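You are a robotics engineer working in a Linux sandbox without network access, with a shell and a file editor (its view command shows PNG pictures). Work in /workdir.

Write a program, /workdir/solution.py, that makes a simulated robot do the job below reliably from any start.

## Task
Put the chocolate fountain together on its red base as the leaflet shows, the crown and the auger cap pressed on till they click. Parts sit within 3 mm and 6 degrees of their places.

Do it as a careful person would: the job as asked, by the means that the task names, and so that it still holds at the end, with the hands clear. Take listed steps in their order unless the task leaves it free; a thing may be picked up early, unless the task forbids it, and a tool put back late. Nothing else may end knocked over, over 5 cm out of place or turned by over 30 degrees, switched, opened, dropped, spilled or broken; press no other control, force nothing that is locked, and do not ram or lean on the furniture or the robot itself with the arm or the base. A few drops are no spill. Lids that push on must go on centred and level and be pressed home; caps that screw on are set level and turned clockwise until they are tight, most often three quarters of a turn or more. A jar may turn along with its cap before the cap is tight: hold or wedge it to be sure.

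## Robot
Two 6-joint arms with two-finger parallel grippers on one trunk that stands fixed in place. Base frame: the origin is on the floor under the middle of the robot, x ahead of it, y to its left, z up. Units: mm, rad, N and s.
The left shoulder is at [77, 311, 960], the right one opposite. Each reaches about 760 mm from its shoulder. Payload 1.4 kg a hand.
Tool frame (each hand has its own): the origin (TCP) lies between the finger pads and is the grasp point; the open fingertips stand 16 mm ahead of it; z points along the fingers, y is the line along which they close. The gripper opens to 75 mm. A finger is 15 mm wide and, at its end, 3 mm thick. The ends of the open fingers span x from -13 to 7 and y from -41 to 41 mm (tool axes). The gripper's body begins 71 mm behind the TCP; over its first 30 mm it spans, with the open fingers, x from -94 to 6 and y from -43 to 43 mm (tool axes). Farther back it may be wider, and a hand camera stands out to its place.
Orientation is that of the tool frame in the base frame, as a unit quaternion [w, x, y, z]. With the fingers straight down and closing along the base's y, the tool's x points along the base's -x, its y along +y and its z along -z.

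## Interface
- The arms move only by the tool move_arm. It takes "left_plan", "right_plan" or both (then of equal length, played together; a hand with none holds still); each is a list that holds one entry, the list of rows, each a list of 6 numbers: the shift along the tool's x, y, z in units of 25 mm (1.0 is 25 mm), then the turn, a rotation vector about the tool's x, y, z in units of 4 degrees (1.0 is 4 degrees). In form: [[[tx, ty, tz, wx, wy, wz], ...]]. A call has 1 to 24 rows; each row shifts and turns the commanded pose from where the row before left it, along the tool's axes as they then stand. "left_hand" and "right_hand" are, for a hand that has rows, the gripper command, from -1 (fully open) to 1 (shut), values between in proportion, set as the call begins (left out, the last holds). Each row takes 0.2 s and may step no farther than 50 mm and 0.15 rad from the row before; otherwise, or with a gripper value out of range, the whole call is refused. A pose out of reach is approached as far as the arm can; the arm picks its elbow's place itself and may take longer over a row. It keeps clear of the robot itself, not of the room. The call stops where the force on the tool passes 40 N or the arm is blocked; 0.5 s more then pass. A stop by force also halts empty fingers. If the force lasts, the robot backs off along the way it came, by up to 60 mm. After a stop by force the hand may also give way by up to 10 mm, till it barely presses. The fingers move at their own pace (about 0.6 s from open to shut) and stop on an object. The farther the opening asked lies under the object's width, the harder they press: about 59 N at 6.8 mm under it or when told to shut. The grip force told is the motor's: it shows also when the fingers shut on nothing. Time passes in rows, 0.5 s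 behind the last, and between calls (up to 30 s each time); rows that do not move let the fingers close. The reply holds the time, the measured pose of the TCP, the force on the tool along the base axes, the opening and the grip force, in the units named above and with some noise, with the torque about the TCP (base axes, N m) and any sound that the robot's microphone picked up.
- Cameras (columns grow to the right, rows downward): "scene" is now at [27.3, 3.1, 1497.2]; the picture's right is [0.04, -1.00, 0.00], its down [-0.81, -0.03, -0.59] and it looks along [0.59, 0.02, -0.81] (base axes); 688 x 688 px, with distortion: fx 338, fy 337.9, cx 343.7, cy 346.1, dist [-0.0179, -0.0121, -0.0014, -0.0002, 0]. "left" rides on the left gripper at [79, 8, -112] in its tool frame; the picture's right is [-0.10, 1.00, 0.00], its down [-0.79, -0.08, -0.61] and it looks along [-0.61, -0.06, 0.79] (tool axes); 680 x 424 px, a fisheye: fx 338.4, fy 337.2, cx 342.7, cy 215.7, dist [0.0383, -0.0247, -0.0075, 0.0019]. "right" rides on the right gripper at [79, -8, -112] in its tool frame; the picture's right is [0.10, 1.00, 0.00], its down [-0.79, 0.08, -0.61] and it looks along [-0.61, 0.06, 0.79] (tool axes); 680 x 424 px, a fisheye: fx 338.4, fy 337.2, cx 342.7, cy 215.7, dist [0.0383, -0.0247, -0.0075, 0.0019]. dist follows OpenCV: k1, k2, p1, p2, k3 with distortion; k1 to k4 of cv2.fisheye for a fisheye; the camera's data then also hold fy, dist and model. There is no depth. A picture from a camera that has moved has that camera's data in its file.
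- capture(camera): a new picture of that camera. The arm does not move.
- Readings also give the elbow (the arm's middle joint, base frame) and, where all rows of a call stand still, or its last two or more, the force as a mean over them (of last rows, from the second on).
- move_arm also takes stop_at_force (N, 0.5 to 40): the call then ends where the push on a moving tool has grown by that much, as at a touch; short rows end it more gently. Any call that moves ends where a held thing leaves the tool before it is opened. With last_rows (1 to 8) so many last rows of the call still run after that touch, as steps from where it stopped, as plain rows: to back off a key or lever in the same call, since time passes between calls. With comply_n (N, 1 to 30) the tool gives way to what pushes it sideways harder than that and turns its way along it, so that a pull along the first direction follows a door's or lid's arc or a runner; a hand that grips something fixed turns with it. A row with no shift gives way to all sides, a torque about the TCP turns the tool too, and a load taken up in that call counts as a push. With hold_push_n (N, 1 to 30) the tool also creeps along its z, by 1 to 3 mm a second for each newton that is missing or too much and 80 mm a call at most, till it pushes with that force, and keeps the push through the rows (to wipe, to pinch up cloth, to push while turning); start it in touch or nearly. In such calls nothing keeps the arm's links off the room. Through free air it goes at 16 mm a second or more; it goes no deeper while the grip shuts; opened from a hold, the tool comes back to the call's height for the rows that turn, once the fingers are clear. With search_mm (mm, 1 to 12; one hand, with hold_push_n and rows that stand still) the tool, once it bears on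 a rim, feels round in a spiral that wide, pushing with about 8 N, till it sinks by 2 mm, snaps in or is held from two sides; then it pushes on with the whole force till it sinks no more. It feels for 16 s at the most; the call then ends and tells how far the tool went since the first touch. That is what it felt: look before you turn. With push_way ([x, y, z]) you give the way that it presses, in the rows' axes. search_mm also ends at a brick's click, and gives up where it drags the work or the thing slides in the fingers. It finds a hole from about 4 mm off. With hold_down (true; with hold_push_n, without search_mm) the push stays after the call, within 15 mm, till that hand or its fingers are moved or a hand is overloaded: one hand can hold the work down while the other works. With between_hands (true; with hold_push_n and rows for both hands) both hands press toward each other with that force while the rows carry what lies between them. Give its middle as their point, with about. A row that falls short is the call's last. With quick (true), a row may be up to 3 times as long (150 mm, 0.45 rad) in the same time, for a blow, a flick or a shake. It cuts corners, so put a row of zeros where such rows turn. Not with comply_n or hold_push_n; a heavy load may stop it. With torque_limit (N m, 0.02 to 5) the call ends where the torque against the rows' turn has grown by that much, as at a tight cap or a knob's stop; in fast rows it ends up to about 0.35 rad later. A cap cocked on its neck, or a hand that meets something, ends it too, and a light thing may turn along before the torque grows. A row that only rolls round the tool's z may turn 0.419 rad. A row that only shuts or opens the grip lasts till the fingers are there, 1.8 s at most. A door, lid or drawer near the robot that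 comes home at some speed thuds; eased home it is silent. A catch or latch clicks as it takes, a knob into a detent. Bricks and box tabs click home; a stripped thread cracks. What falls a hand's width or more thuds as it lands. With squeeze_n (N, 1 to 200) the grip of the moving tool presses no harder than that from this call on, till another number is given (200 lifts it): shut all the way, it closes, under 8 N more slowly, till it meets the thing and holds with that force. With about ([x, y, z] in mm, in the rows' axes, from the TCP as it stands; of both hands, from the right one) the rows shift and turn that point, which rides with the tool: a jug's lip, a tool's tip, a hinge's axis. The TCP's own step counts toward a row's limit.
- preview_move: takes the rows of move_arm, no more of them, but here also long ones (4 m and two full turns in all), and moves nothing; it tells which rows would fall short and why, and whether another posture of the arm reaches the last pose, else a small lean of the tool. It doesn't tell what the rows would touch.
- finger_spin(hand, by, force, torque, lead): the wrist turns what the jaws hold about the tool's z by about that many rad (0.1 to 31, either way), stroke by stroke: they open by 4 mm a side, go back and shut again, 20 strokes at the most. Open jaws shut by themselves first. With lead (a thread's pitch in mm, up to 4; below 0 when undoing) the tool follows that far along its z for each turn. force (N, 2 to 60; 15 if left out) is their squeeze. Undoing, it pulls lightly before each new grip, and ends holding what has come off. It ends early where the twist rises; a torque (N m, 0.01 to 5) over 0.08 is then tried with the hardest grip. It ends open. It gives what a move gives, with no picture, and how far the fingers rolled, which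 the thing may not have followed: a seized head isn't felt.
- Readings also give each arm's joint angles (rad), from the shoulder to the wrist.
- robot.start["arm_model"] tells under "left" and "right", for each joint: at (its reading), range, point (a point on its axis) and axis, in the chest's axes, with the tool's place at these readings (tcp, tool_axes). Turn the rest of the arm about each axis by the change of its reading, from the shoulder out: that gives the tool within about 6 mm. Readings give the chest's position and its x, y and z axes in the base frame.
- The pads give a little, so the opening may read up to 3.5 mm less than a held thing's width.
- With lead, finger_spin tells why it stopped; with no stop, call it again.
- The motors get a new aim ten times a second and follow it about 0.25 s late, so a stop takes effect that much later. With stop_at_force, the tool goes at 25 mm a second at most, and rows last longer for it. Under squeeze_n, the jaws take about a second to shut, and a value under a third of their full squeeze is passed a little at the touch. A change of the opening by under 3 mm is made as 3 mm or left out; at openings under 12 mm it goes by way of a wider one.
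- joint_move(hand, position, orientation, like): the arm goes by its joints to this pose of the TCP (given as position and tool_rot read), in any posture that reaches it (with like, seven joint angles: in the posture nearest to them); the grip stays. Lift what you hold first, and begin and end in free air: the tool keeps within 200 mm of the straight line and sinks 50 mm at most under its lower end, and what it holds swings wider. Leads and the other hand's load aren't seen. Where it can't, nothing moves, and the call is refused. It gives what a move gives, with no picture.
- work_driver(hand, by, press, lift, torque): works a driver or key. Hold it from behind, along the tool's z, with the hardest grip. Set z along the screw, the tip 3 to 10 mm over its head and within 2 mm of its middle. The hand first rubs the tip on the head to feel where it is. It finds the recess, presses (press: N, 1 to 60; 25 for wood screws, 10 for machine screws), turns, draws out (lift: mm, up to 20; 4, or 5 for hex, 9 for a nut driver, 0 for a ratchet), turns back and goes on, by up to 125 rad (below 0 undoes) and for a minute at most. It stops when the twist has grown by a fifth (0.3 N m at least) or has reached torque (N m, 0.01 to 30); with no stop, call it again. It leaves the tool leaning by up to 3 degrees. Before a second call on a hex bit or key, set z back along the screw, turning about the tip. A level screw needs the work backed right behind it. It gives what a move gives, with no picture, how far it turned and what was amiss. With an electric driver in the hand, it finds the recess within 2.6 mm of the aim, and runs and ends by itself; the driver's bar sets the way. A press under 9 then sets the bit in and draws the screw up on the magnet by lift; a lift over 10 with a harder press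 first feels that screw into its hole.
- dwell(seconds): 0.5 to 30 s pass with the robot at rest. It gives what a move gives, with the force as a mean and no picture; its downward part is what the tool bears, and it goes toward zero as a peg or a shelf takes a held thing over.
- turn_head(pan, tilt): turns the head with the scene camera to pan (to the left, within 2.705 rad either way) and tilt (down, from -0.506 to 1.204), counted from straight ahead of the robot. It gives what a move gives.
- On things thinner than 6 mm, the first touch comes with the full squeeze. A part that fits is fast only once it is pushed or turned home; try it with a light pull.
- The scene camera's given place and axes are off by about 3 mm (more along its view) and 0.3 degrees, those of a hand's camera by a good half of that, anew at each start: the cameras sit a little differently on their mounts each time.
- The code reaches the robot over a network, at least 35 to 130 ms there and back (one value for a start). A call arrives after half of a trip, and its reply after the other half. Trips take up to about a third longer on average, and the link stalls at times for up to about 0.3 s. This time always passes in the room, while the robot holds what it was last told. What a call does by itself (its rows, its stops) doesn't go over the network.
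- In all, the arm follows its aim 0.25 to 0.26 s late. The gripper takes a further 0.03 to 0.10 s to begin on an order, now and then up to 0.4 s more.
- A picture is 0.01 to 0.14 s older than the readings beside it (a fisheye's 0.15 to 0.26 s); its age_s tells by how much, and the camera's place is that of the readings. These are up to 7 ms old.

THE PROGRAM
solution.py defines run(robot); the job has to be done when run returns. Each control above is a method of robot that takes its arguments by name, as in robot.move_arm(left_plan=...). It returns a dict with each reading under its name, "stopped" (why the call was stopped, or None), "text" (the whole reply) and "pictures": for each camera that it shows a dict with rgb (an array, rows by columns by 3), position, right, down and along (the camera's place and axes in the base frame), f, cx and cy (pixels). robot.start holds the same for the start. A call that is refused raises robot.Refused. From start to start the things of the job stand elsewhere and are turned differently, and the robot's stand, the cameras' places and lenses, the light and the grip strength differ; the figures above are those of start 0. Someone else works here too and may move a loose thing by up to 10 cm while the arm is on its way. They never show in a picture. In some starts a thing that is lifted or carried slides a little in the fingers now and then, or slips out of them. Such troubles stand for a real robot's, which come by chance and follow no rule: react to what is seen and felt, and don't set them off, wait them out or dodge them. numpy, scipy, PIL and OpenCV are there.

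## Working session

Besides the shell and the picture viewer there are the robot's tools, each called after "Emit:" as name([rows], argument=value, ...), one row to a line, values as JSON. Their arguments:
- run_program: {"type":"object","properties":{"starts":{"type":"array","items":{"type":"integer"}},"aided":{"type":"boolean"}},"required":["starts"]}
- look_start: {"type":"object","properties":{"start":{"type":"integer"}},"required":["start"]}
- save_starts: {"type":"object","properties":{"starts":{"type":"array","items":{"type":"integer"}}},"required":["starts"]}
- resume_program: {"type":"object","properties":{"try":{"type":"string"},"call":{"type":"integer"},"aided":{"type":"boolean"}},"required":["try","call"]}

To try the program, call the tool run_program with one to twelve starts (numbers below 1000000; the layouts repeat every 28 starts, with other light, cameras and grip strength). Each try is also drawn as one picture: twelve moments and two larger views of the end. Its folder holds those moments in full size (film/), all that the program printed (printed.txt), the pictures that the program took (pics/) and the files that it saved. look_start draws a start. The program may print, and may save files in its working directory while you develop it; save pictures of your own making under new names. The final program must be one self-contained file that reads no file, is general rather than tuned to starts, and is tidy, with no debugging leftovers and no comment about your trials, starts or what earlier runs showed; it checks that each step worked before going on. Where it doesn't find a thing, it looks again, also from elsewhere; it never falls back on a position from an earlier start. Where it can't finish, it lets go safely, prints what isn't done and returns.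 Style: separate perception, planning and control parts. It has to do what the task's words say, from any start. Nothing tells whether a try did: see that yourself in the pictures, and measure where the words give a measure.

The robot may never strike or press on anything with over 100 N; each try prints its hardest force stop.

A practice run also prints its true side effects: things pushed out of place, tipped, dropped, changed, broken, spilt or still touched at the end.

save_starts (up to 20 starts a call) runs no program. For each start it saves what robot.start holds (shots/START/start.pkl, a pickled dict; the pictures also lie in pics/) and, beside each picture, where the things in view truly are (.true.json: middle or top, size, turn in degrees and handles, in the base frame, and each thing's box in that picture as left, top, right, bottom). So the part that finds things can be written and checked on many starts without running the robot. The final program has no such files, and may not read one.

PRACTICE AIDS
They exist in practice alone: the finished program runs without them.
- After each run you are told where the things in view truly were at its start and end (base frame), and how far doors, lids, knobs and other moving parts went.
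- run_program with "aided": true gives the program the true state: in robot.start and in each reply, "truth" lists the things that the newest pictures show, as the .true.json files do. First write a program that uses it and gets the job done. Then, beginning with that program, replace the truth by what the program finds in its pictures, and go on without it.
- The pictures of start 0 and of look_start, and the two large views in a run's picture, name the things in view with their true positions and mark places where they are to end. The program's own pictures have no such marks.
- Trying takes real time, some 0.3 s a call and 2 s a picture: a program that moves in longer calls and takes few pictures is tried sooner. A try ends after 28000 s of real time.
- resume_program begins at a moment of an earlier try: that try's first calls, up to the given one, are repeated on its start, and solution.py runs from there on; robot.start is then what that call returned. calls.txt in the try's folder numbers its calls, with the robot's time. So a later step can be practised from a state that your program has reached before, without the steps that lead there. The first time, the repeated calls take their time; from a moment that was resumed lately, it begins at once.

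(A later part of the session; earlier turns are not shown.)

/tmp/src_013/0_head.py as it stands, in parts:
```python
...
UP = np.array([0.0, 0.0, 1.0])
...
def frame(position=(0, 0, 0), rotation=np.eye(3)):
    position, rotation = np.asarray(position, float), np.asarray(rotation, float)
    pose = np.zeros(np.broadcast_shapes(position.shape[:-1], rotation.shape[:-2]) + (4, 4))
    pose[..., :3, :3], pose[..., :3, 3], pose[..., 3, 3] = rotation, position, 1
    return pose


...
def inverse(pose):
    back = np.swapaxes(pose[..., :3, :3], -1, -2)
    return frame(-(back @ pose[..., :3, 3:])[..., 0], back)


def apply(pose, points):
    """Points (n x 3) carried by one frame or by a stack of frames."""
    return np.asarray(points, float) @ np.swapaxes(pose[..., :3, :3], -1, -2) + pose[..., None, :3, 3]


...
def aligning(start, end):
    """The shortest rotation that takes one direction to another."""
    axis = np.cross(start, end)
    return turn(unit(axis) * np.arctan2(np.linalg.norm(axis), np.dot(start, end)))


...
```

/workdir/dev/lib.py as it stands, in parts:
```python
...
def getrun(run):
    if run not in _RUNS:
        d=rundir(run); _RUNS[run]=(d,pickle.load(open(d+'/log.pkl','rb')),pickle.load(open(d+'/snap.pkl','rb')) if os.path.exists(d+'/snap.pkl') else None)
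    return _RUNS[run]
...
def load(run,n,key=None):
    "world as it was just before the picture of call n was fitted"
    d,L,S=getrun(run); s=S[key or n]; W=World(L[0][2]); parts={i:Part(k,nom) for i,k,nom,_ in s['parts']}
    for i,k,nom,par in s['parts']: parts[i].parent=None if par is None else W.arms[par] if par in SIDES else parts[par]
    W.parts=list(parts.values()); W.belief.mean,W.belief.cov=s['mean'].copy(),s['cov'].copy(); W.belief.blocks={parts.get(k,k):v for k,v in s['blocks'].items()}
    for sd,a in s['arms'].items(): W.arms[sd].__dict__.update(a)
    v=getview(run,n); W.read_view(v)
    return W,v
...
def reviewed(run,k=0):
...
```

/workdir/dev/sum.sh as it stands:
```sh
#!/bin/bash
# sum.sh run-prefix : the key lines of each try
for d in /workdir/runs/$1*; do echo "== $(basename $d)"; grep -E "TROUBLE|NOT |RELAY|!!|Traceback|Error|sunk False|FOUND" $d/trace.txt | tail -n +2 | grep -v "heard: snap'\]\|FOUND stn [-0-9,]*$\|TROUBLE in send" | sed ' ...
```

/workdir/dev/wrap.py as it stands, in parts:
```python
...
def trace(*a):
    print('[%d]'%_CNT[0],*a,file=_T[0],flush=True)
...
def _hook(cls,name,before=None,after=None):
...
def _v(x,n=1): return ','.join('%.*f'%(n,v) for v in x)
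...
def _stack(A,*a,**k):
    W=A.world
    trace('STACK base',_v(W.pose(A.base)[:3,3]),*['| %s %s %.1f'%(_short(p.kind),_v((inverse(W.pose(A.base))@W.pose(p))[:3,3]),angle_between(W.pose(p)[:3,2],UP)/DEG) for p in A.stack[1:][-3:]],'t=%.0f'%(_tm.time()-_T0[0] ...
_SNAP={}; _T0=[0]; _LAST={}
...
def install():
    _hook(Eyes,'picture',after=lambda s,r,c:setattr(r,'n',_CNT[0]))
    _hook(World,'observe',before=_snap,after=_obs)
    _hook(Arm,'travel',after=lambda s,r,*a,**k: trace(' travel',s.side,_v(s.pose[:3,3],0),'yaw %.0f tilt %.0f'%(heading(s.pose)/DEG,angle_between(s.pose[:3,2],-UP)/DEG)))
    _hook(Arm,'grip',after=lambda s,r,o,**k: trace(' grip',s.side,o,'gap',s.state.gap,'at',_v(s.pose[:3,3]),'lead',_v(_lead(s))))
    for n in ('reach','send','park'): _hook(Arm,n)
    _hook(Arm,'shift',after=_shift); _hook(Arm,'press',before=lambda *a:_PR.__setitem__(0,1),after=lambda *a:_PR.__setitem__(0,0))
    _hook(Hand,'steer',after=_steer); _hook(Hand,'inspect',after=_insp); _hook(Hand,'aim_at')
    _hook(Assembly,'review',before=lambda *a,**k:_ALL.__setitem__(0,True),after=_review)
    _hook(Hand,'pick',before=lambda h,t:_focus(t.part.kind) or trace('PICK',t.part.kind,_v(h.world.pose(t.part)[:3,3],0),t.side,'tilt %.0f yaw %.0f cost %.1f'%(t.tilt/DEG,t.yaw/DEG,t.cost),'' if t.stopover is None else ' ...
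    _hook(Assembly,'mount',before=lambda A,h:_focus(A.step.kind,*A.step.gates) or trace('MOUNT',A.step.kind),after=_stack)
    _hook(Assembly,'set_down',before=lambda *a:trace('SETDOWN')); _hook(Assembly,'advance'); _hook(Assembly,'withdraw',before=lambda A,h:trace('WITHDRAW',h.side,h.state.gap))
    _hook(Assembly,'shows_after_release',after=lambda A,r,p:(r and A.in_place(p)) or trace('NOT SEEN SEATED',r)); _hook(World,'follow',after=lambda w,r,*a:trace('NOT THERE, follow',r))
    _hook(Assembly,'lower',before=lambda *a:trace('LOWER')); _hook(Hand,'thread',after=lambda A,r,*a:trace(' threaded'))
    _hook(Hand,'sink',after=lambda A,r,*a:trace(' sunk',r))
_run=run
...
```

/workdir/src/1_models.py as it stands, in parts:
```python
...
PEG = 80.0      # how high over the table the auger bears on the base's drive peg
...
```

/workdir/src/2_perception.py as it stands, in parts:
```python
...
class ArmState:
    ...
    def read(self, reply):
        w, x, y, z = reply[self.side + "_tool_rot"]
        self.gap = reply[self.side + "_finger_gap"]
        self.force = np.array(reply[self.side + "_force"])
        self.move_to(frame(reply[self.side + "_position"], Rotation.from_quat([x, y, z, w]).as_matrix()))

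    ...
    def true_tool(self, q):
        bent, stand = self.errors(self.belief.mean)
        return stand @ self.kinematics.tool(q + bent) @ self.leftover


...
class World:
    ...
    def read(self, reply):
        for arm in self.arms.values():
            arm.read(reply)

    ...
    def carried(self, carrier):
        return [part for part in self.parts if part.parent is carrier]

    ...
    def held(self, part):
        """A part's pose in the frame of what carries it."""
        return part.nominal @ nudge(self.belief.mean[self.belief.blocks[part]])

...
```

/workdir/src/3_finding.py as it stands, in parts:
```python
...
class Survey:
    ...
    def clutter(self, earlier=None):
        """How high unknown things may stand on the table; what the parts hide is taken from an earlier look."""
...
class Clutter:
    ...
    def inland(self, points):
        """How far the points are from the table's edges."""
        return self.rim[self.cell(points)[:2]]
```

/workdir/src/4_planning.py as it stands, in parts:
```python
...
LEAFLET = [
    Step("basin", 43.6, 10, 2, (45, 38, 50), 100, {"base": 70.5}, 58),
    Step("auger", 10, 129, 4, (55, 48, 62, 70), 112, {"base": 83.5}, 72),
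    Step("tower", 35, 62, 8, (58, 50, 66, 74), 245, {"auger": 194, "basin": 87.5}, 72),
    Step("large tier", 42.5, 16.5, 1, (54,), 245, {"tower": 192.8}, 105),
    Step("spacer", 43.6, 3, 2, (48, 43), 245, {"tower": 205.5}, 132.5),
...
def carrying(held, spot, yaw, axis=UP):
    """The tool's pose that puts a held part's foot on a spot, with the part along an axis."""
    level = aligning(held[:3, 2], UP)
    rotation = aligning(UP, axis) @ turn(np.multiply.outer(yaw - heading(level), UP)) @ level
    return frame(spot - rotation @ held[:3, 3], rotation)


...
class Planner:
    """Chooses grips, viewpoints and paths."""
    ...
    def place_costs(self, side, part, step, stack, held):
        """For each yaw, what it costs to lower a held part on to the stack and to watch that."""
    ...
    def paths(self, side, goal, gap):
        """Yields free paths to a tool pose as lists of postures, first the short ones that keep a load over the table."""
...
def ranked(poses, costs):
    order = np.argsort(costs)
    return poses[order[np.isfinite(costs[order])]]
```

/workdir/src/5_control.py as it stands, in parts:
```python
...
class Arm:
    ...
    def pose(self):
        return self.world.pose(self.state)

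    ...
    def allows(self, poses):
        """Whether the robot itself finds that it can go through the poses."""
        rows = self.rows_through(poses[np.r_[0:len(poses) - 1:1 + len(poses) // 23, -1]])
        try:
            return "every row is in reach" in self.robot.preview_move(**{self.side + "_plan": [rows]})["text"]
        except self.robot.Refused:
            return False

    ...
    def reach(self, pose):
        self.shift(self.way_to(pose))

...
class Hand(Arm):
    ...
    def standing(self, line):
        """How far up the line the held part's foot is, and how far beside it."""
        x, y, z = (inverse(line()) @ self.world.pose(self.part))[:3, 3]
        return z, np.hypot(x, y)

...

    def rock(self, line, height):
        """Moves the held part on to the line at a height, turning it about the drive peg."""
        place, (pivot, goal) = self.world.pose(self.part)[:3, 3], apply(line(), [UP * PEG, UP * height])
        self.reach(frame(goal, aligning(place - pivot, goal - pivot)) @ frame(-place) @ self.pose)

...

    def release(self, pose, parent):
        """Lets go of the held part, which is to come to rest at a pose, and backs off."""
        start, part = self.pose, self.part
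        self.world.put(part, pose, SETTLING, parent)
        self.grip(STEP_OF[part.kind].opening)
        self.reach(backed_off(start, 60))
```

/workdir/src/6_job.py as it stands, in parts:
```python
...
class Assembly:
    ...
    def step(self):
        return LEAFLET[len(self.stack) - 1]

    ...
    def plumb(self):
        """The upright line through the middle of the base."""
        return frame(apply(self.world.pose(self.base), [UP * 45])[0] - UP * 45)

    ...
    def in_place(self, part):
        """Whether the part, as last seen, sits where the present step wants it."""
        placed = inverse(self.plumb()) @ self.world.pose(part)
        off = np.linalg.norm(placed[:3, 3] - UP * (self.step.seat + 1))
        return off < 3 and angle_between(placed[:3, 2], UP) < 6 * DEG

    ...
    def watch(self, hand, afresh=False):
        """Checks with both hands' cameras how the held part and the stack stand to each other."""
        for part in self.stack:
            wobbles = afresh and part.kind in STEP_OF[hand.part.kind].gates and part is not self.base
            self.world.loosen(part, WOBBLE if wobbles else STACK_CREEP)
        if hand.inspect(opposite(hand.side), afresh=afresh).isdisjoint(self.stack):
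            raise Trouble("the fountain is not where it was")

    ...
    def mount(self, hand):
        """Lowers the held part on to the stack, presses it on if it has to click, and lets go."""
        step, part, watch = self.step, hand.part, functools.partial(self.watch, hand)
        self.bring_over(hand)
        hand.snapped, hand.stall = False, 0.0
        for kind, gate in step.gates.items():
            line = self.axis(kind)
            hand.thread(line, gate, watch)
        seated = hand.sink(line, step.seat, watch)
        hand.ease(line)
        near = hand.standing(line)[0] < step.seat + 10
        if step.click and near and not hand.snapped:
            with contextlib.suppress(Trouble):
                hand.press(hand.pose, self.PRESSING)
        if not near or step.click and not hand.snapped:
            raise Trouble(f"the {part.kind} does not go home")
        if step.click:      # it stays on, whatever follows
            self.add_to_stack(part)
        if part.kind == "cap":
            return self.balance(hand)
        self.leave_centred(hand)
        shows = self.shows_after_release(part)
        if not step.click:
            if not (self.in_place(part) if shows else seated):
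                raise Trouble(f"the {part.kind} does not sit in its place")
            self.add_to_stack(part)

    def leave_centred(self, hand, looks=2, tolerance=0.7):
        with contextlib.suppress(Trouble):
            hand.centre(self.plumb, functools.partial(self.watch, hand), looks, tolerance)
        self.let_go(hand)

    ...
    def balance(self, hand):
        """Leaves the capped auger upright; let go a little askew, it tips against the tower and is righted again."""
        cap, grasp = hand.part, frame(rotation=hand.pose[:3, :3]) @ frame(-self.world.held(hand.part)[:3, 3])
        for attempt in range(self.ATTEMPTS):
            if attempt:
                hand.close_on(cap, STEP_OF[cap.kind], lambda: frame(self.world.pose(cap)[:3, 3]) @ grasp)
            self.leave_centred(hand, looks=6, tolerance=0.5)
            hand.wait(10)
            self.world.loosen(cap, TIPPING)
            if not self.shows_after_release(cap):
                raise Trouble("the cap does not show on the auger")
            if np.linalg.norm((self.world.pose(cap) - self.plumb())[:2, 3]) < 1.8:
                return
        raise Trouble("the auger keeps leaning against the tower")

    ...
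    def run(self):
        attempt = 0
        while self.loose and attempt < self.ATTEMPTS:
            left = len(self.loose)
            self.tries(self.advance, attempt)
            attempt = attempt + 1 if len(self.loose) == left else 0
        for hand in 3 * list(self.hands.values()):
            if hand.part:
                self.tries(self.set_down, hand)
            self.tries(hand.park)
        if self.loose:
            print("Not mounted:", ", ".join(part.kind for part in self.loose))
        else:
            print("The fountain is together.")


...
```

```bash
cd /workdir; cat > dev/ed.py <<'E'
def edit(p,*pairs):
    p='/workdir/src/'+p; s=open(p).read()
    for a,b in pairs:
        assert s.count(a)==1,(p,a,s.count(a))
        s=s.replace(a,b)
    open(p,'w').write(s)
def between(p,a,b,new):
    p='/workdir/src/'+p; s=open(p).read(); i=s.index(a); j=s.index(b,i) if b else len(s)
    open(p,'w').write(s[:i]+new+s[j:])
E
cd dev; python3 - <<'E'
from ed import *
between('5_control.py','    def rock(self','    def release(','''    def rock(self, line, drop):
        """Like steer, for a part that is fixed to the auger and so turns about the drive peg."""
        place, height = self.world.pose(self.part)[:3, 3], self.standing(line)[0]
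        pivot, goal = apply(line(), [UP * PEG, UP * (height - drop)])
        self.reach(frame(goal, aligning(place - pivot, goal - pivot)) @ frame(-place) @ self.pose)

    def centre(self, line, watch):
        """Shifts the seated part on to the line, as far as its play allows."""
        move, looks, tolerance = (self.rock, 6, 0.5) if self.part.kind == "cap" else (self.steer, 2, 0.7)
        rest = None
        for _ in range(looks):
            watch()
            rest = rest or self.standing(line)[0] - 0.3
            if self.standing(line)[1] < tolerance:
                break
            for _ in range(3):
                move(line, self.standing(line)[0] - rest)
                if self.standing(line)[1] < 0.7 * tolerance:
                    break

''')
edit('6_job.py',('def leave_centred(self, hand, looks=2, tolerance=0.7):','def leave_centred(self, hand):'),
(', hand), looks, tolerance)',', hand))'),('self.leave_centred(hand, looks=6, tolerance=0.5)','self.leave_centred(hand)'),
('print("The fountain is together.")','print("All parts are mounted.")'))
s=open('wrap.py').read()
s=s.replace("    _hook(Hand,'sink',","""    _hook(Hand,'rock',after=_steer); _hook(Hand,'close_on',before=lambda h,p,*a: isinstance(p.parent,Part) and p.kind=='cap' and trace('REGRIP',_v((h.world.pose(p)-h.world.pose(p.parent))[:2,3])))
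    _hook(Hand,'sink',""").replace("_v((inverse(W.pose(A.base))@W.pose(p))[:3,3])","_v((inverse(A.plumb())@W.pose(p))[:3,3])")
s=s.replace("after=lambda A,r,p:(r and A.in_place(p)) or","after=lambda A,r,p:(r and (p in A.stack or A.in_place(p))) or")
open('wrap.py','w').write(s)
E
sed -i 's/TROUBLE|NOT /TROUBLE|REGRIP|NOT /' sum.sh; cd ..; ./build.sh dev; cd dev; cat > t_path.py <<'E'
from lib import *
import re
for run in sys.argv[1:]:
    d,L,S=getrun(run); P0=reviewed(run)[1]; out=[]
    for m in re.finditer(r'\[(\d+)\] MOUNT (.*)',open(d+'/trace.txt').read()):
        n=max(k for k in S if isinstance(k,int) and k<=int(m[1])); W,v=load(run,n); P=Planner(W); P.clutter=P0.clutter
        part=[p for p in W.parts if isinstance(p.parent,ArmState)][0]; side=part.parent.side; base=[p for p in W.parts if p.kind=='base'][0]; stack=[base]+W.carried(base); step=LEAFLET[len(stack)-1]
        t=time.process_time(); held=W.held(part); c=P.place_costs(side,part,step,stack,held); g=ranked(carrying(held,W.pose(base)[:3,3]+UP*(step.hover+5),P.YAWS),c)[0]
        q=next(P.paths(side,g,part.parent.gap),None)
        if q is None: out.append(m[2][:2]+' none'); continue
        pl=part.parent.true_tool(q)[:,:3,3]; hi=pl[:,2]>870; inl=P.clutter.inland(pl)
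        out.append('%s %.0f/%.0f L%.0f c%.0f %.1fs'%(m[2][:2],inl[0],inl[hi].min() if hi.any() else 999,np.linalg.norm(np.diff(pl,axis=0),axis=1).sum(),c.min(),time.process_time()-t))
    print(run[-2:],' | '.join(out[3:]))
E
export OMP_NUM_THREADS=1 OPENBLAS_NUM_THREADS=1; python3 t_path.py 018_start53 018_start49 018_start50 018_start37 018_start40 020_start46
```

```text
2118 solution.py
53 la 66/114 L523 c0 2.2s | sp 24/24 L386 c0 3.0s | me 137/150 L375 c0 1.9s | sp 6/36 L533 c0 3.3s | sm 0/32 L592 c0 2.0s | cr 48/83 L495 c0 3.1s | ca 48/120 L468 c1 0.7s
49 la 42/72 L469 c0 11.9s | sp 60/96 L402 c0 2.5s | me 126/114 L401 c0 0.4s | sp 149/149 L410 c0 0.7s | sm 0/57 L509 c0 0.9s | cr 24/30 L479 c0 4.5s | ca 0/64 L588 c0 2.1s
50 la 66/120 L458 c0 1.3s | sp 60/0 L511 c0 4.2s | me 144/114 L523 c0 0.8s | sp 24/72 L413 c0 2.9s | sm 0/36 L663 c0 1.2s | cr 60/96 L505 c0 2.1s | ca 222/198 L321 c0 0.2s
37 la 78/120 L614 c0 1.0s | sp 36/78 L392 c0 1.8s | me 128/114 L354 c0 1.1s | sp 66/138 L484 c0 0.8s | sm 60/87 L534 c0 1.9s | cr 114/108 L466 c0 2.1s | ca 102/96 L373 c1 7.7s
40 la 84/126 L551 c0 2.0s | sp 66/114 L493 c0 1.7s | me 162/126 L366 c0 1.2s | sp 90/0 L477 c0 3.5s | sm 42/132 L448 c0 0.8s | cr 12/108 L550 c1 1.6s | ca 12/108 L479 c1 0.6s
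46 la 114/150 L477 c0 1.0s | la 102/102 L472 c0 2.0s | sp 78/78 L379 c0 2.8s | me 126/54 L592 c0 0.8s | sp 90/78 L507 c0 3.2s | sm 60/102 L533 c0 1.4s
```

Emit:
run_program(starts=[55,56,57,58,59,60,61,62,63,64,65,66])

```text
start 55: the program ran to its end; ended at 1078 s after 811 calls; force stops 0; side effects: none; picture: runs/026_start55/film.png
truly, at the start (base frame, mm): fountain base middle [459.0, 82.0, 772.0], turned -109.0 degrees; fountain basin middle [529.0, 273.0, 745.0], turned -90.0 degrees; fountain auger middle [635.0, -155.0, 819.0], turned -76.0 degrees; fountain tower middle [519.0, -233.0, 797.0], turned 151.0 degrees; large tier middle [362.0, 303.0, 743.0], turned -1.0 degrees; tier spacer middle [314.0, 79.0, 738.0], turned 92.0 degrees; medium tier middle [486.0, -74.0, 743.0], turned -87.0 degrees; tier spacer middle [264.0, -91.0, 738.0], turned -38.0 degrees; small tier middle [364.0, -193.0, 743.0], turned -46.0 degrees; fountain crown middle [356.0, -89.0, 742.0], turned 104.0 degrees; auger cap middle [562.0, -143.0, 742.0], turned 105.0 degrees; green tea towel middle [427.0, -408.0, 747.0], its own corners [[406.0, -319.0, 731.0], [365.0, -375.0, 731.0], [500.0, -486.0, 731.0], [525.0, -361.0, 732.0]], 27% lying open; pump spring middle [350.0, 433.0, 768.0], turned -90.0 degrees; pump plunger middle [460.0, 413.0, 774.0], turned -90.0 degrees; small parts board middle [350.0, 463.0, 742.0], turned -90.0 degrees; pump barrel middle [550.0, 413.0, 794.0], turned -90.0 degrees
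truly, at the end (base frame, mm): fountain base middle [459.0, 82.0, 772.0], turned -109.0 degrees; fountain basin middle [459.0, 82.0, 803.0], turned -170.0 degrees; fountain auger middle [460.0, 82.0, 881.0], turned -20.0 degrees; fountain tower middle [460.0, 82.0, 869.0], turned 160.0 degrees; large tier middle [459.0, 82.0, 849.0], turned -8.0 degrees; medium tier middle [460.0, 81.0, 880.0], turned -99.0 degrees; small tier middle [460.0, 82.0, 912.0], turned -27.0 degrees; fountain crown middle [460.0, 82.0, 938.0], turned 111.0 degrees; auger cap middle [461.0, 82.0, 961.0], turned 68.0 degrees; pump spring middle [350.0, 433.0, 768.0], turned -90.0 degrees; valve ball middle [350.0, 493.0, 749.0], turned -90.0 degrees; small parts board middle [350.0, 463.0, 742.0], turned -90.0 degrees; green tea towel middle [427.0, -408.0, 747.0], its own corners [[406.0, -319.0, 731.0], [365.0, -375.0, 731.0], [500.0, -486.0, 731.0], [525.0, -361.0, 732.0]], 27% lying open; pump plunger middle [460.0, 413.0, 774.0], turned -90.0 degrees; pump barrel middle [550.0, 413.0, 794.0], turned -90.0 degrees; sauce crock middle [460.0, 623.0, 782.0], turned -90.0 degrees
Trouble: the basin is not where it was
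All parts are mounted.
wall 1727 cpu 87

start 56: the program ran to its end; ended at 7 s after 5 calls; force stops 0; side effects: none; picture: runs/026_start56/film.png
truly, at the start (base frame, mm): fountain base middle [582.0, 61.0, 772.0], turned -101.0 degrees; fountain basin middle [559.0, 255.0, 745.0], turned -88.0 degrees; fountain auger middle [600.0, -78.0, 819.0], turned -84.0 degrees; fountain tower middle [480.0, -79.0, 797.0], turned 113.0 degrees; large tier middle [377.0, 243.0, 743.0], turned 34.0 degrees; tier spacer middle [404.0, 116.0, 738.0], turned -105.0 degrees; medium tier middle [545.0, -193.0, 743.0], turned -179.0 degrees; tier spacer middle [338.0, -17.0, 738.0], turned 156.0 degrees; small tier middle [335.0, -162.0, 743.0], turned -55.0 degrees; fountain crown middle [442.0, -187.0, 742.0], turned 10.0 degrees; auger cap middle [428.0, -13.0, 742.0], turned -23.0 degrees; green tea towel middle [477.0, -408.0, 747.0], its own corners [[456.0, -319.0, 731.0], [415.0, -375.0, 731.0], [550.0, -486.0, 731.0], [575.0, -361.0, 732.0]], 27% lying open; pump spring middle [400.0, 433.0, 768.0], turned -90.0 degrees
truly, at the end (base frame, mm): fountain base middle [582.0, 61.0, 772.0], turned -101.0 degrees; fountain basin middle [559.0, 255.0, 745.0], turned -88.0 degrees; fountain auger middle [600.0, -78.0, 819.0], turned -84.0 degrees; fountain tower middle [480.0, -79.0, 797.0], turned 113.0 degrees; large tier middle [377.0, 243.0, 743.0], turned 34.0 degrees; tier spacer middle [404.0, 116.0, 738.0], turned -105.0 degrees; medium tier middle [545.0, -193.0, 743.0], turned -179.0 degrees; tier spacer middle [338.0, -17.0, 738.0], turned 156.0 degrees; small tier middle [335.0, -162.0, 743.0], turned -55.0 degrees; fountain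 crown middle [442.0, -187.0, 742.0], turned 10.0 degrees; auger cap middle [428.0, -13.0, 742.0], turned -23.0 degrees; pump spring middle [400.0, 433.0, 768.0], turned -90.0 degrees; valve ball middle [400.0, 493.0, 749.0], turned -90.0 degrees; small parts board middle [400.0, 463.0, 742.0], turned -90.0 degrees; pump plunger middle [510.0, 413.0, 774.0], turned -90.0 degrees; green tea towel middle [477.0, -408.0, 747.0], its own corners [[456.0, -319.0, 731.0], [415.0, -375.0, 731.0], [550.0, -486.0, 731.0], [575.0, -361.0, 732.0]], 27% lying open
, line 1022, in within
    planes = ConvexHull(points).equations
             ~~~~~~~~~~^^^^^^^^
  File "scipy/spatial/_qhull.pyx", line 2492, in scipy.spatial._qhull.ConvexHull.__init__
  File "scipy/spatial/_qhull.pyx", line 280, in scipy.spatial._qhull._Qhull.__init__
ValueError: No points given

wall 38 cpu 13

start 57: the program ran to its end; ended at 1048 s after 798 calls; force stops 0; side effects: none; picture: runs/026_start57/film.png
truly, at the start (base frame, mm): fountain base middle [502.0, 25.0, 772.0], turned -86.0 degrees; fountain basin middle [575.0, 226.0, 745.0], turned -82.0 degrees; fountain auger middle [605.0, -212.0, 819.0], turned -119.0 degrees; fountain tower middle [530.0, -245.0, 797.0], turned -2.0 degrees; large tier middle [392.0, 224.0, 743.0], turned 147.0 degrees; tier spacer middle [323.0, 100.0, 738.0], turned 22.0 degrees; medium tier middle [499.0, -133.0, 743.0], turned -91.0 degrees; tier spacer middle [385.0, -3.0, 738.0], turned -90.0 degrees; small tier middle [366.0, -193.0, 743.0], turned 174.0 degrees; fountain crown middle [360.0, -92.0, 742.0], turned 106.0 degrees; auger cap middle [617.0, -19.0, 742.0], turned -55.0 degrees; green tea towel middle [477.0,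 -458.0, 747.0], its own corners [[456.0, -369.0, 731.0], [415.0, -425.0, 731.0], [550.0, -536.0, 731.0], [575.0, -411.0, 732.0]], 27% lying open; pump spring middle [400.0, 383.0, 768.0], turned -90.0 degrees
truly, at the end (base frame, mm): fountain base middle [502.0, 25.0, 772.0], turned -86.0 degrees; fountain basin middle [503.0, 25.0, 803.0], turned -106.0 degrees; fountain auger middle [503.0, 26.0, 881.0], turned -76.0 degrees; fountain tower middle [504.0, 26.0, 869.0], turned 42.0 degrees; large tier middle [504.0, 26.0, 849.0], turned 167.0 degrees; medium tier middle [503.0, 26.0, 880.0], turned -95.0 degrees; small tier middle [503.0, 25.0, 911.0], turned 180.0 degrees; fountain crown middle [504.0, 26.0, 938.0], turned 102.0 degrees; auger cap middle [503.0, 25.0, 961.0], turned -127.0 degrees; pump spring middle [400.0, 383.0, 768.0], turned -90.0 degrees; valve ball middle [400.0, 443.0, 749.0], turned -90.0 degrees; small parts board middle [400.0, 413.0, 742.0], turned -90.0 degrees; green tea towel middle [477.0, -458.0, 747.0], its own corners [[456.0, -369.0, 731.0], [415.0, -425.0, 731.0], [550.0, -536.0, 731.0], [575.0, -411.0, 732.0]], 27% lying open; pump plunger middle [510.0, 363.0, 774.0], turned -90.0 degrees; sauce crock middle [510.0, 573.0, 782.0], turned -90.0 degrees; spout head middle [538.0, 448.0, 747.0], turned -90.0 degrees
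All parts are mounted.
wall 1699 cpu 94

start 58: the program ran to its end; ended at 980 s after 773 calls; force stops 0; side effects: none; picture: runs/026_start58/film.png
truly, at the start (base frame, mm): fountain base middle [520.0, 83.0, 772.0], turned -85.0 degrees; fountain basin middle [554.0, 277.0, 745.0], turned -83.0 degrees; fountain auger middle [661.0, -187.0, 819.0], turned -102.0 degrees; fountain tower middle [453.0, -170.0, 797.0], turned 24.0 degrees; large tier middle [353.0, 279.0, 743.0], turned -48.0 degrees; tier spacer middle [355.0, -95.0, 738.0], turned -84.0 degrees; medium tier middle [524.0, -75.0, 743.0], turned -7.0 degrees; tier spacer middle [386.0, 121.0, 738.0], turned -62.0 degrees; small tier middle [346.0, -187.0, 743.0], turned 151.0 degrees; fountain crown middle [424.0, -39.0, 742.0], turned 3.0 degrees; auger cap middle [609.0, -63.0, 742.0], turned 50.0 degrees; green tea towel middle [477.0, -408.0, 747.0], its own corners [[456.0, -319.0, 731.0], [415.0, -375.0, 731.0], [550.0, -487.0, 731.0], [575.0, -361.0, 732.0]], 27% lying open; pump spring middle [400.0, 433.0, 768.0], turned -90.0 degrees; pump plunger middle [510.0, 413.0, 774.0], turned -90.0 degrees; small parts board middle [400.0, 463.0, 742.0], turned -90.0 degrees
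truly, at the end (base frame, mm): fountain base middle [567.0, 42.0, 772.0], turned -85.0 degrees; fountain basin middle [568.0, 42.0, 803.0], turned -136.0 degrees; fountain auger middle [567.0, 42.0, 881.0], turned -63.0 degrees; fountain tower middle [568.0, 42.0, 869.0], turned 40.0 degrees; large tier middle [568.0, 42.0, 849.0], turned -65.0 degrees; medium tier middle [568.0, 42.0, 880.0], turned 0.0 degrees; small tier middle [568.0, 42.0, 912.0], turned 169.0 degrees; fountain crown middle [568.0, 42.0, 938.0], turned -14.0 degrees; auger cap middle [567.0, 42.0, 961.0], turned -17.0 degrees; pump spring middle [400.0, 433.0, 768.0], turned -90.0 degrees; valve ball middle [400.0, 493.0, 749.0], turned -90.0 degrees; small parts board middle [400.0, 463.0, 742.0], turned -90.0 degrees; green tea towel middle [477.0, -408.0, 747.0], its own corners [[456.0, -319.0, 731.0], [415.0, -375.0, 731.0], [550.0, -487.0, 731.0], [575.0, -361.0, 732.0]], 27% lying open; pump plunger middle [510.0, 413.0, 774.0], turned -90.0 degrees; sauce crock middle [510.0, 623.0, 782.0], turned -90.0 degrees; pump barrel middle [600.0, 412.0, 794.0], turned -90.0 degrees
Trouble: the fountain is not where it was
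All parts are mounted.
wall 1680 cpu 88

start 59: the program ran to its end; ended at 906 s after 728 calls; force stops 0; side effects: none; picture: runs/026_start59/film.png
truly, at the start (base frame, mm): fountain base middle [520.0, 85.0, 772.0], turned -99.0 degrees; fountain basin middle [520.0, 268.0, 745.0], turned -90.0 degrees; fountain auger middle [589.0, -133.0, 819.0], turned -77.0 degrees; fountain tower middle [490.0, -154.0, 797.0], turned 77.0 degrees; large tier middle [343.0, 281.0, 743.0], turned -58.0 degrees; tier spacer middle [340.0, 88.0, 738.0], turned 5.0 degrees; medium tier middle [478.0, -62.0, 743.0], turned 86.0 degrees; tier spacer middle [294.0, -36.0, 738.0], turned 131.0 degrees; small tier middle [280.0, -154.0, 743.0], turned 95.0 degrees; fountain crown middle [379.0, -20.0, 742.0], turned -14.0 degrees; auger cap middle [358.0, -145.0, 742.0], turned -82.0 degrees; peg stand middle [589.0, -133.0, 741.0], turned -77.0 degrees; pump spring middle [350.0, 433.0, 768.0], turned -90.0 degrees; green tea towel middle [427.0, -408.0, 747.0], its own corners [[406.0, -319.0, 731.0], [365.0, -375.0, 731.0], [500.0, -487.0, 731.0], [525.0, -361.0, 732.0]], 27% lying open; pump plunger middle [460.0, 413.0, 774.0], turned -90.0 degrees; small parts board middle [350.0, 463.0, 742.0], turned -90.0 degrees
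truly, at the end (base frame, mm): fountain base middle [520.0, 85.0, 772.0], turned -99.0 degrees; fountain basin middle [520.0, 86.0, 803.0], turned -162.0 degrees; fountain auger middle [519.0, 86.0, 881.0], turned -50.0 degrees; fountain tower middle [520.0, 87.0, 869.0], turned 84.0 degrees; large tier middle [520.0, 86.0, 849.0], turned -63.0 degrees; medium tier middle [520.0, 87.0, 880.0], turned 134.0 degrees; small tier middle [519.0, 86.0, 911.0], turned 131.0 degrees; fountain crown middle [520.0, 87.0, 938.0], turned -19.0 degrees; auger cap middle [519.0, 86.0, 961.0], turned -94.0 degrees; pump spring middle [350.0, 433.0, 768.0], turned -90.0 degrees; valve ball middle [350.0, 493.0, 749.0], turned -90.0 degrees; small parts board middle [350.0, 463.0, 742.0], turned -90.0 degrees; green tea towel middle [427.0, -408.0, 747.0], its own corners [[406.0, -319.0, 731.0], [365.0, -375.0, 731.0], [500.0, -487.0, 731.0], [525.0, -361.0, 732.0]], 27% lying open; pump plunger middle [460.0, 413.0, 774.0], turned -90.0 degrees; pump barrel middle [550.0, 412.0, 794.0], turned -90.0 degrees; sauce crock middle [460.0, 623.0, 782.0], turned -90.0 degrees
All parts are mounted.
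wall 1609 cpu 83

start 60: the program ran to its end; ended at 912 s after 721 calls; force stops 0; side effects: none; picture: runs/026_start60/film.png
truly, at the start (base frame, mm): fountain base middle [487.0, -75.0, 772.0], turned -89.0 degrees; fountain basin middle [535.0, 109.0, 745.0], turned -95.0 degrees; fountain auger middle [544.0, -338.0, 819.0], turned -76.0 degrees; fountain tower middle [597.0, -129.0, 797.0], turned 90.0 degrees; large tier middle [324.0, 85.0, 743.0], turned -87.0 degrees; tier spacer middle [388.0, 192.0, 738.0], turned 82.0 degrees; medium tier middle [475.0, -230.0, 743.0], turned -88.0 degrees; tier spacer middle [280.0, -184.0, 738.0], turned 68.0 degrees; small tier middle [362.0, -279.0, 743.0], turned -87.0 degrees; fountain crown middle [363.0, -186.0, 742.0], turned -6.0 degrees; auger cap middle [463.0, -365.0, 742.0], turned 177.0 degrees; pump spring middle [350.0, 283.0, 768.0], turned -90.0 degrees; peg stand middle [544.0, -338.0, 741.0], turned -76.0 degrees; pump plunger middle [460.0, 263.0, 774.0], turned -90.0 degrees; small parts board middle [350.0, 313.0, 742.0], turned -90.0 degrees; green tea towel middle [427.0, -558.0, 747.0], its own corners [[406.0, -469.0, 731.0], [365.0, -525.0, 731.0], [500.0, -637.0, 731.0], [525.0, -511.0, 732.0]], 27% lying open
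truly, at the end (base frame, mm): fountain base middle [487.0, -75.0, 772.0], turned -89.0 degrees; fountain basin middle [488.0, -75.0, 803.0], turned -84.0 degrees; fountain auger middle [487.0, -75.0, 881.0], turned -35.0 degrees; fountain tower middle [488.0, -74.0, 869.0], turned 47.0 degrees; large tier middle [487.0, -74.0, 849.0], turned -105.0 degrees; medium tier middle [488.0, -74.0, 880.0], turned -105.0 degrees; small tier middle [488.0, -74.0, 911.0], turned -79.0 degrees; fountain crown middle [488.0, -74.0, 938.0], turned -40.0 degrees; auger cap middle [487.0, -75.0, 961.0], turned -100.0 degrees; sauce crock middle [460.0, 473.0, 782.0], turned -90.0 degrees; valve ball middle [350.0, 343.0, 749.0], turned -90.0 degrees; pump spring middle [350.0, 283.0, 768.0], turned -90.0 degrees; small parts board middle [350.0, 313.0, 742.0], turned -90.0 degrees; green tea towel middle [427.0, -558.0, 747.0], its own corners [[406.0, -469.0, 731.0], [365.0, -525.0, 731.0], [500.0, -637.0, 731.0], [525.0, -511.0, 732.0]], 27% lying open; pump plunger middle [460.0, 263.0, 774.0], turned -90.0 degrees; spout head middle [488.0, 347.0, 747.0], turned -90.0 degrees
All parts are mounted.
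wall 1635 cpu 80

start 61: the program ran to its end; ended at 977 s after 717 calls; force stops 0; side effects: none; picture: runs/026_start61/film.png
truly, at the start (base frame, mm): fountain base middle [559.0, 71.0, 772.0], turned 24.0 degrees; fountain basin middle [566.0, 265.0, 745.0], turned -91.0 degrees; fountain auger middle [692.0, -176.0, 819.0], turned -86.0 degrees; fountain tower middle [546.0, -184.0, 797.0], turned -85.0 degrees; large tier middle [387.0, 302.0, 743.0], turned 45.0 degrees; tier spacer middle [356.0, -141.0, 738.0], turned 20.0 degrees; medium tier middle [533.0, -86.0, 743.0], turned -91.0 degrees; tier spacer middle [369.0, 43.0, 738.0], turned 115.0 degrees; small tier middle [457.0, -192.0, 743.0], turned 32.0 degrees; fountain crown middle [389.0, -51.0, 742.0], turned -74.0 degrees; auger cap middle [451.0, -51.0, 742.0], turned 10.0 degrees; pump spring middle [400.0, 433.0, 768.0], turned -90.0 degrees; pump plunger middle [510.0, 413.0, 774.0], turned -90.0 degrees; green tea towel middle [477.0, -408.0, 747.0], its own corners [[456.0, -319.0, 731.0], [415.0, -375.0, 731.0], [550.0, -487.0, 731.0], [575.0, -361.0, 732.0]], 27% lying open; small parts board middle [400.0, 463.0, 742.0], turned -90.0 degrees; valve ball middle [400.0, 493.0, 749.0], turned -90.0 degrees
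truly, at the end (base frame, mm): fountain base middle [559.0, 71.0, 772.0], turned 24.0 degrees; fountain basin middle [560.0, 71.0, 803.0], turned -150.0 degrees; fountain auger middle [560.0, 71.0, 881.0], turned -68.0 degrees; fountain tower middle [560.0, 71.0, 869.0], turned -75.0 degrees; large tier middle [560.0, 71.0, 849.0], turned 34.0 degrees; medium tier middle [560.0, 71.0, 880.0], turned -69.0 degrees; small tier middle [560.0, 71.0, 912.0], turned 26.0 degrees; fountain crown middle [560.0, 71.0, 938.0], turned -104.0 degrees; auger cap middle [560.0, 71.0, 961.0], turned -10.0 degrees; pump spring middle [400.0, 433.0, 768.0], turned -90.0 degrees; valve ball middle [400.0, 493.0, 749.0], turned -90.0 degrees; small parts board middle [400.0, 463.0, 742.0], turned -90.0 degrees; green tea towel middle [477.0, -408.0, 747.0], its own corners [[456.0, -319.0, 731.0], [415.0, -375.0, 731.0], [550.0, -487.0, 731.0], [575.0, -361.0, 732.0]], 27% lying open; pump plunger middle [510.0, 413.0, 774.0], turned -90.0 degrees; sauce crock middle [510.0, 623.0, 782.0], turned -90.0 degrees; pump barrel middle [600.0, 412.0, 794.0], turned -90.0 degrees
Trouble: the right arm stopped short: stopped in row 9 (right hand): the held thing left the tool; the commanded pose is now the measured one
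All parts are mounted.
wall 1653 cpu 78

start 62: the program ran to its end; ended at 1044 s after 835 calls; force stops 0; side effects: none; picture: runs/026_start62/film.png
truly, at the start (base frame, mm): fountain base middle [577.0, -71.0, 772.0], turned -71.0 degrees; fountain basin middle [583.0, 136.0, 745.0], turned -96.0 degrees; fountain auger middle [651.0, -242.0, 819.0], turned -105.0 degrees; fountain tower middle [353.0, -73.0, 797.0], turned -22.0 degrees; large tier middle [394.0, 126.0, 743.0], turned -30.0 degrees; tier spacer middle [419.0, -1.0, 738.0], turned -168.0 degrees; medium tier middle [501.0, -235.0, 743.0], turned -82.0 degrees; tier spacer middle [369.0, -231.0, 738.0], turned 4.0 degrees; small tier middle [465.0, -336.0, 743.0], turned -87.0 degrees; fountain crown middle [435.0, -107.0, 742.0], turned -79.0 degrees; auger cap middle [564.0, -336.0, 742.0], turned 162.0 degrees; valve ball middle [400.0, 343.0, 749.0], turned -90.0 degrees; pump spring middle [400.0, 283.0, 768.0], turned -90.0 degrees; small parts board middle [400.0, 313.0, 742.0], turned -90.0 degrees; sauce crock middle [510.0, 473.0, 782.0], turned -90.0 degrees; pump plunger middle [510.0, 263.0, 774.0], turned -90.0 degrees
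truly, at the end (base frame, mm): fountain base middle [577.0, -71.0, 772.0], turned -71.0 degrees; fountain basin middle [578.0, -71.0, 803.0], turned -136.0 degrees; fountain auger middle [578.0, -71.0, 881.0], turned -77.0 degrees; fountain tower middle [578.0, -71.0, 869.0], turned -4.0 degrees; large tier middle [578.0, -71.0, 849.0], turned -49.0 degrees; medium tier middle [577.0, -71.0, 880.0], turned -70.0 degrees; small tier middle [578.0, -71.0, 911.0], turned -22.0 degrees; fountain crown middle [578.0, -71.0, 938.0], turned -62.0 degrees; auger cap middle [579.0, -71.0, 961.0], turned -127.0 degrees; valve ball middle [400.0, 343.0, 749.0], turned -90.0 degrees; pump spring middle [400.0, 283.0, 768.0], turned -90.0 degrees; sauce crock middle [510.0, 473.0, 782.0], turned -90.0 degrees; small parts board middle [400.0, 313.0, 742.0], turned -90.0 degrees; green tea towel middle [477.0, -558.0, 747.0], its own corners [[456.0, -469.0, 731.0], [415.0, -525.0, 731.0], [550.0, -637.0, 731.0], [575.0, -511.0, 732.0]], 27% lying open; pump plunger middle [510.0, 263.0, 774.0], turned -90.0 degrees; spout head middle [538.0, 347.0, 747.0], turned -90.0 degrees
All parts are mounted.
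wall 1816 cpu 83

start 63: the program ran to its end; ended at 940 s after 691 calls; force stops 0; side effects: none; picture: runs/026_start63/film.png
truly, at the start (base frame, mm): fountain base middle [546.0, 128.0, 772.0], turned -94.0 degrees; fountain basin middle [580.0, 317.0, 745.0], turned -90.0 degrees; fountain auger middle [611.0, -127.0, 819.0], turned -76.0 degrees; fountain tower middle [348.0, 14.0, 797.0], turned -24.0 degrees; large tier middle [404.0, 371.0, 743.0], turned 95.0 degrees; tier spacer middle [432.0, 264.0, 738.0], turned -159.0 degrees; medium tier middle [500.0, -35.0, 743.0], turned 113.0 degrees; tier spacer middle [412.0, 140.0, 738.0], turned 84.0 degrees; small tier middle [375.0, -100.0, 743.0], turned 100.0 degrees; fountain crown middle [341.0, 237.0, 742.0], turned -159.0 degrees; auger cap middle [405.0, 2.0, 742.0], turned 90.0 degrees; pump spring middle [400.0, 483.0, 768.0], turned -90.0 degrees; green tea towel middle [477.0, -358.0, 747.0], its own corners [[456.0, -269.0, 731.0], [415.0, -325.0, 731.0], [550.0, -437.0, 731.0], [575.0, -311.0, 732.0]], 27% lying open; peg stand middle [611.0, -127.0, 741.0], turned -76.0 degrees
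truly, at the end (base frame, mm): fountain base middle [547.0, 128.0, 772.0], turned -94.0 degrees; fountain basin middle [547.0, 128.0, 803.0], turned -90.0 degrees; fountain auger middle [547.0, 128.0, 881.0], turned -45.0 degrees; fountain tower middle [547.0, 128.0, 869.0], turned 14.0 degrees; large tier middle [547.0, 128.0, 849.0], turned 25.0 degrees; medium tier middle [547.0, 128.0, 880.0], turned 114.0 degrees; small tier middle [547.0, 128.0, 912.0], turned 119.0 degrees; fountain crown middle [547.0, 128.0, 938.0], turned 106.0 degrees; auger cap middle [547.0, 128.0, 961.0], turned 67.0 degrees; pump spring middle [400.0, 483.0, 768.0], turned -90.0 degrees; valve ball middle [400.0, 543.0, 749.0], turned -90.0 degrees; small parts board middle [400.0, 513.0, 742.0], turned -90.0 degrees; pump plunger middle [510.0, 463.0, 774.0], turned -90.0 degrees; green tea towel middle [477.0, -358.0, 747.0], its own corners [[456.0, -269.0, 731.0], [415.0, -325.0, 731.0], [550.0, -437.0, 731.0], [575.0, -311.0, 732.0]], 27% lying open; pump barrel middle [600.0, 462.0, 794.0], turned -90.0 degrees; spout head middle [538.0, 547.0, 747.0], turned -90.0 degrees
Trouble: the spacer is not where it was
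All parts are mounted.
wall 1598 cpu 86

start 64: the program ran to its end; ended at 909 s after 688 calls; force stops 0; side effects: none; picture: runs/026_start64/film.png
truly, at the start (base frame, mm): fountain base middle [530.0, 85.0, 772.0], turned -99.0 degrees; fountain basin middle [530.0, 268.0, 745.0], turned -90.0 degrees; fountain auger middle [650.0, -122.0, 819.0], turned -79.0 degrees; fountain tower middle [512.0, -205.0, 797.0], turned -115.0 degrees; large tier middle [350.0, 283.0, 743.0], turned 30.0 degrees; tier spacer middle [387.0, 114.0, 738.0], turned 160.0 degrees; medium tier middle [487.0, -92.0, 743.0], turned -76.0 degrees; tier spacer middle [383.0, 41.0, 738.0], turned 110.0 degrees; small tier middle [336.0, -179.0, 743.0], turned 5.0 degrees; fountain crown middle [334.0, -70.0, 742.0], turned -105.0 degrees; auger cap middle [299.0, 127.0, 742.0], turned 137.0 degrees; green tea towel middle [427.0, -408.0, 747.0], its own corners [[406.0, -319.0, 731.0], [365.0, -375.0, 731.0], [500.0, -486.0, 731.0], [525.0, -361.0, 732.0]], 27% lying open; pump spring middle [350.0, 433.0, 768.0], turned -90.0 degrees; pump plunger middle [460.0, 413.0, 774.0], turned -90.0 degrees; small parts board middle [350.0, 463.0, 742.0], turned -90.0 degrees; valve ball middle [350.0, 493.0, 749.0], turned -90.0 degrees
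truly, at the end (base frame, mm): fountain base middle [530.0, 85.0, 772.0], turned -99.0 degrees; fountain basin middle [530.0, 85.0, 803.0], turned -109.0 degrees; fountain auger middle [530.0, 85.0, 881.0], turned -37.0 degrees; fountain tower middle [531.0, 86.0, 869.0], turned -101.0 degrees; large tier middle [530.0, 85.0, 849.0], turned 32.0 degrees; medium tier middle [530.0, 85.0, 880.0], turned -69.0 degrees; small tier middle [530.0, 85.0, 912.0], turned 12.0 degrees; fountain crown middle [531.0, 86.0, 938.0], turned -105.0 degrees; auger cap middle [530.0, 85.0, 961.0], turned 167.0 degrees; pump spring middle [350.0, 433.0, 768.0], turned -90.0 degrees; valve ball middle [350.0, 493.0, 749.0], turned -90.0 degrees; small parts board middle [350.0, 463.0, 742.0], turned -90.0 degrees; green tea towel middle [427.0, -408.0, 747.0], its own corners [[406.0, -319.0, 731.0], [365.0, -375.0, 731.0], [500.0, -486.0, 731.0], [525.0, -361.0, 732.0]], 27% lying open; pump plunger middle [460.0, 413.0, 774.0], turned -90.0 degrees; pump barrel middle [550.0, 413.0, 794.0], turned -90.0 degrees; sauce crock middle [460.0, 623.0, 782.0], turned -90.0 degrees
All parts are mounted.
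wall 1585 cpu 76

start 65: the program ran to its end; ended at 905 s after 680 calls; force stops 0; side effects: none; picture: runs/026_start65/film.png
truly, at the start (base frame, mm): fountain base middle [487.0, 82.0, 772.0], turned 14.0 degrees; fountain basin middle [521.0, 275.0, 745.0], turned -83.0 degrees; fountain auger middle [585.0, -118.0, 819.0], turned -92.0 degrees; fountain tower middle [511.0, -158.0, 797.0], turned -17.0 degrees; large tier middle [329.0, 311.0, 743.0], turned -104.0 degrees; tier spacer middle [295.0, 116.0, 738.0], turned -133.0 degrees; medium tier middle [475.0, -67.0, 743.0], turned -90.0 degrees; tier spacer middle [326.0, -169.0, 738.0], turned 7.0 degrees; small tier middle [410.0, -175.0, 743.0], turned -165.0 degrees; fountain crown middle [379.0, -71.0, 742.0], turned -73.0 degrees; auger cap middle [369.0, 120.0, 742.0], turned -66.0 degrees; peg stand middle [585.0, -118.0, 741.0], turned -92.0 degrees; pump spring middle [350.0, 433.0, 768.0], turned -90.0 degrees; pump plunger middle [460.0, 413.0, 774.0], turned -90.0 degrees; green tea towel middle [427.0, -408.0, 747.0], its own corners [[406.0, -319.0, 731.0], [365.0, -375.0, 731.0], [500.0, -486.0, 731.0], [525.0, -361.0, 732.0]], 27% lying open; small parts board middle [350.0, 463.0, 742.0], turned -90.0 degrees
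truly, at the end (base frame, mm): fountain base middle [487.0, 82.0, 772.0], turned 14.0 degrees; fountain basin middle [487.0, 82.0, 803.0], turned -136.0 degrees; fountain auger middle [486.0, 82.0, 881.0], turned -92.0 degrees; fountain tower middle [487.0, 83.0, 869.0], turned -10.0 degrees; large tier middle [488.0, 83.0, 849.0], turned -104.0 degrees; medium tier middle [487.0, 83.0, 880.0], turned -131.0 degrees; small tier middle [487.0, 83.0, 911.0], turned -157.0 degrees; fountain crown middle [487.0, 83.0, 938.0], turned -72.0 degrees; auger cap middle [486.0, 82.0, 961.0], turned -89.0 degrees; pump spring middle [350.0, 433.0, 768.0], turned -90.0 degrees; valve ball middle [350.0, 493.0, 749.0], turned -90.0 degrees; small parts board middle [350.0, 463.0, 742.0], turned -90.0 degrees; green tea towel middle [427.0, -408.0, 747.0], its own corners [[406.0, -319.0, 731.0], [365.0, -375.0, 731.0], [500.0, -486.0, 731.0], [525.0, -361.0, 732.0]], 27% lying open; pump plunger middle [460.0, 413.0, 774.0], turned -90.0 degrees; pump barrel middle [550.0, 413.0, 794.0], turned -90.0 degrees; sauce crock middle [460.0, 623.0, 782.0], turned -90.0 degrees
All parts are mounted.
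wall 1601 cpu 79

start 66: the program ran to its end; ended at 894 s after 688 calls; force stops 0; side effects: none; picture: runs/026_start66/film.png
truly, at the start (base frame, mm): fountain base middle [544.0, -18.0, 772.0], turned 162.0 degrees; fountain basin middle [575.0, 178.0, 745.0], turned -91.0 degrees; fountain auger middle [618.0, -256.0, 819.0], turned -84.0 degrees; fountain tower middle [498.0, -275.0, 797.0], turned -34.0 degrees; large tier middle [402.0, 182.0, 743.0], turned -63.0 degrees; tier spacer middle [400.0, -65.0, 738.0], turned 81.0 degrees; medium tier middle [525.0, -167.0, 743.0], turned -90.0 degrees; tier spacer middle [386.0, 8.0, 738.0], turned 123.0 degrees; small tier middle [378.0, -269.0, 743.0], turned -62.0 degrees; fountain crown middle [400.0, -163.0, 742.0], turned 60.0 degrees; auger cap middle [557.0, -316.0, 742.0], turned -171.0 degrees; pump spring middle [400.0, 333.0, 768.0], turned -90.0 degrees; green tea towel middle [477.0, -508.0, 747.0], its own corners [[456.0, -419.0, 731.0], [415.0, -475.0, 731.0], [550.0, -587.0, 731.0], [575.0, -461.0, 732.0]], 27% lying open; peg stand middle [618.0, -256.0, 741.0], turned -84.0 degrees; small parts board middle [400.0, 363.0, 742.0], turned -90.0 degrees; pump plunger middle [510.0, 313.0, 774.0], turned -90.0 degrees
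truly, at the end (base frame, mm): fountain base middle [544.0, -18.0, 772.0], turned 162.0 degrees; fountain basin middle [545.0, -18.0, 803.0], turned -115.0 degrees; fountain auger middle [544.0, -18.0, 881.0], turned -18.0 degrees; fountain tower middle [546.0, -18.0, 869.0], turned -26.0 degrees; large tier middle [546.0, -18.0, 849.0], turned -68.0 degrees; medium tier middle [546.0, -18.0, 880.0], turned -101.0 degrees; small tier middle [546.0, -19.0, 911.0], turned -43.0 degrees; fountain crown middle [546.0, -18.0, 938.0], turned 43.0 degrees; auger cap middle [544.0, -18.0, 961.0], turned -87.0 degrees; valve ball middle [400.0, 393.0, 749.0], turned -90.0 degrees; pump spring middle [400.0, 333.0, 768.0], turned -90.0 degrees; small parts board middle [400.0, 363.0, 742.0], turned -90.0 degrees; sauce crock middle [510.0, 523.0, 782.0], turned -90.0 degrees; green tea towel middle [477.0, -508.0, 747.0], its own corners [[456.0, -419.0, 731.0], [415.0, -475.0, 731.0], [550.0, -587.0, 731.0], [575.0, -461.0, 732.0]], 27% lying open; pump plunger middle [510.0, 313.0, 774.0], turned -90.0 degrees; spout head middle [538.0, 397.0, 747.0], turned -90.0 degrees
All parts are mounted.
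wall 1567 cpu 82
```

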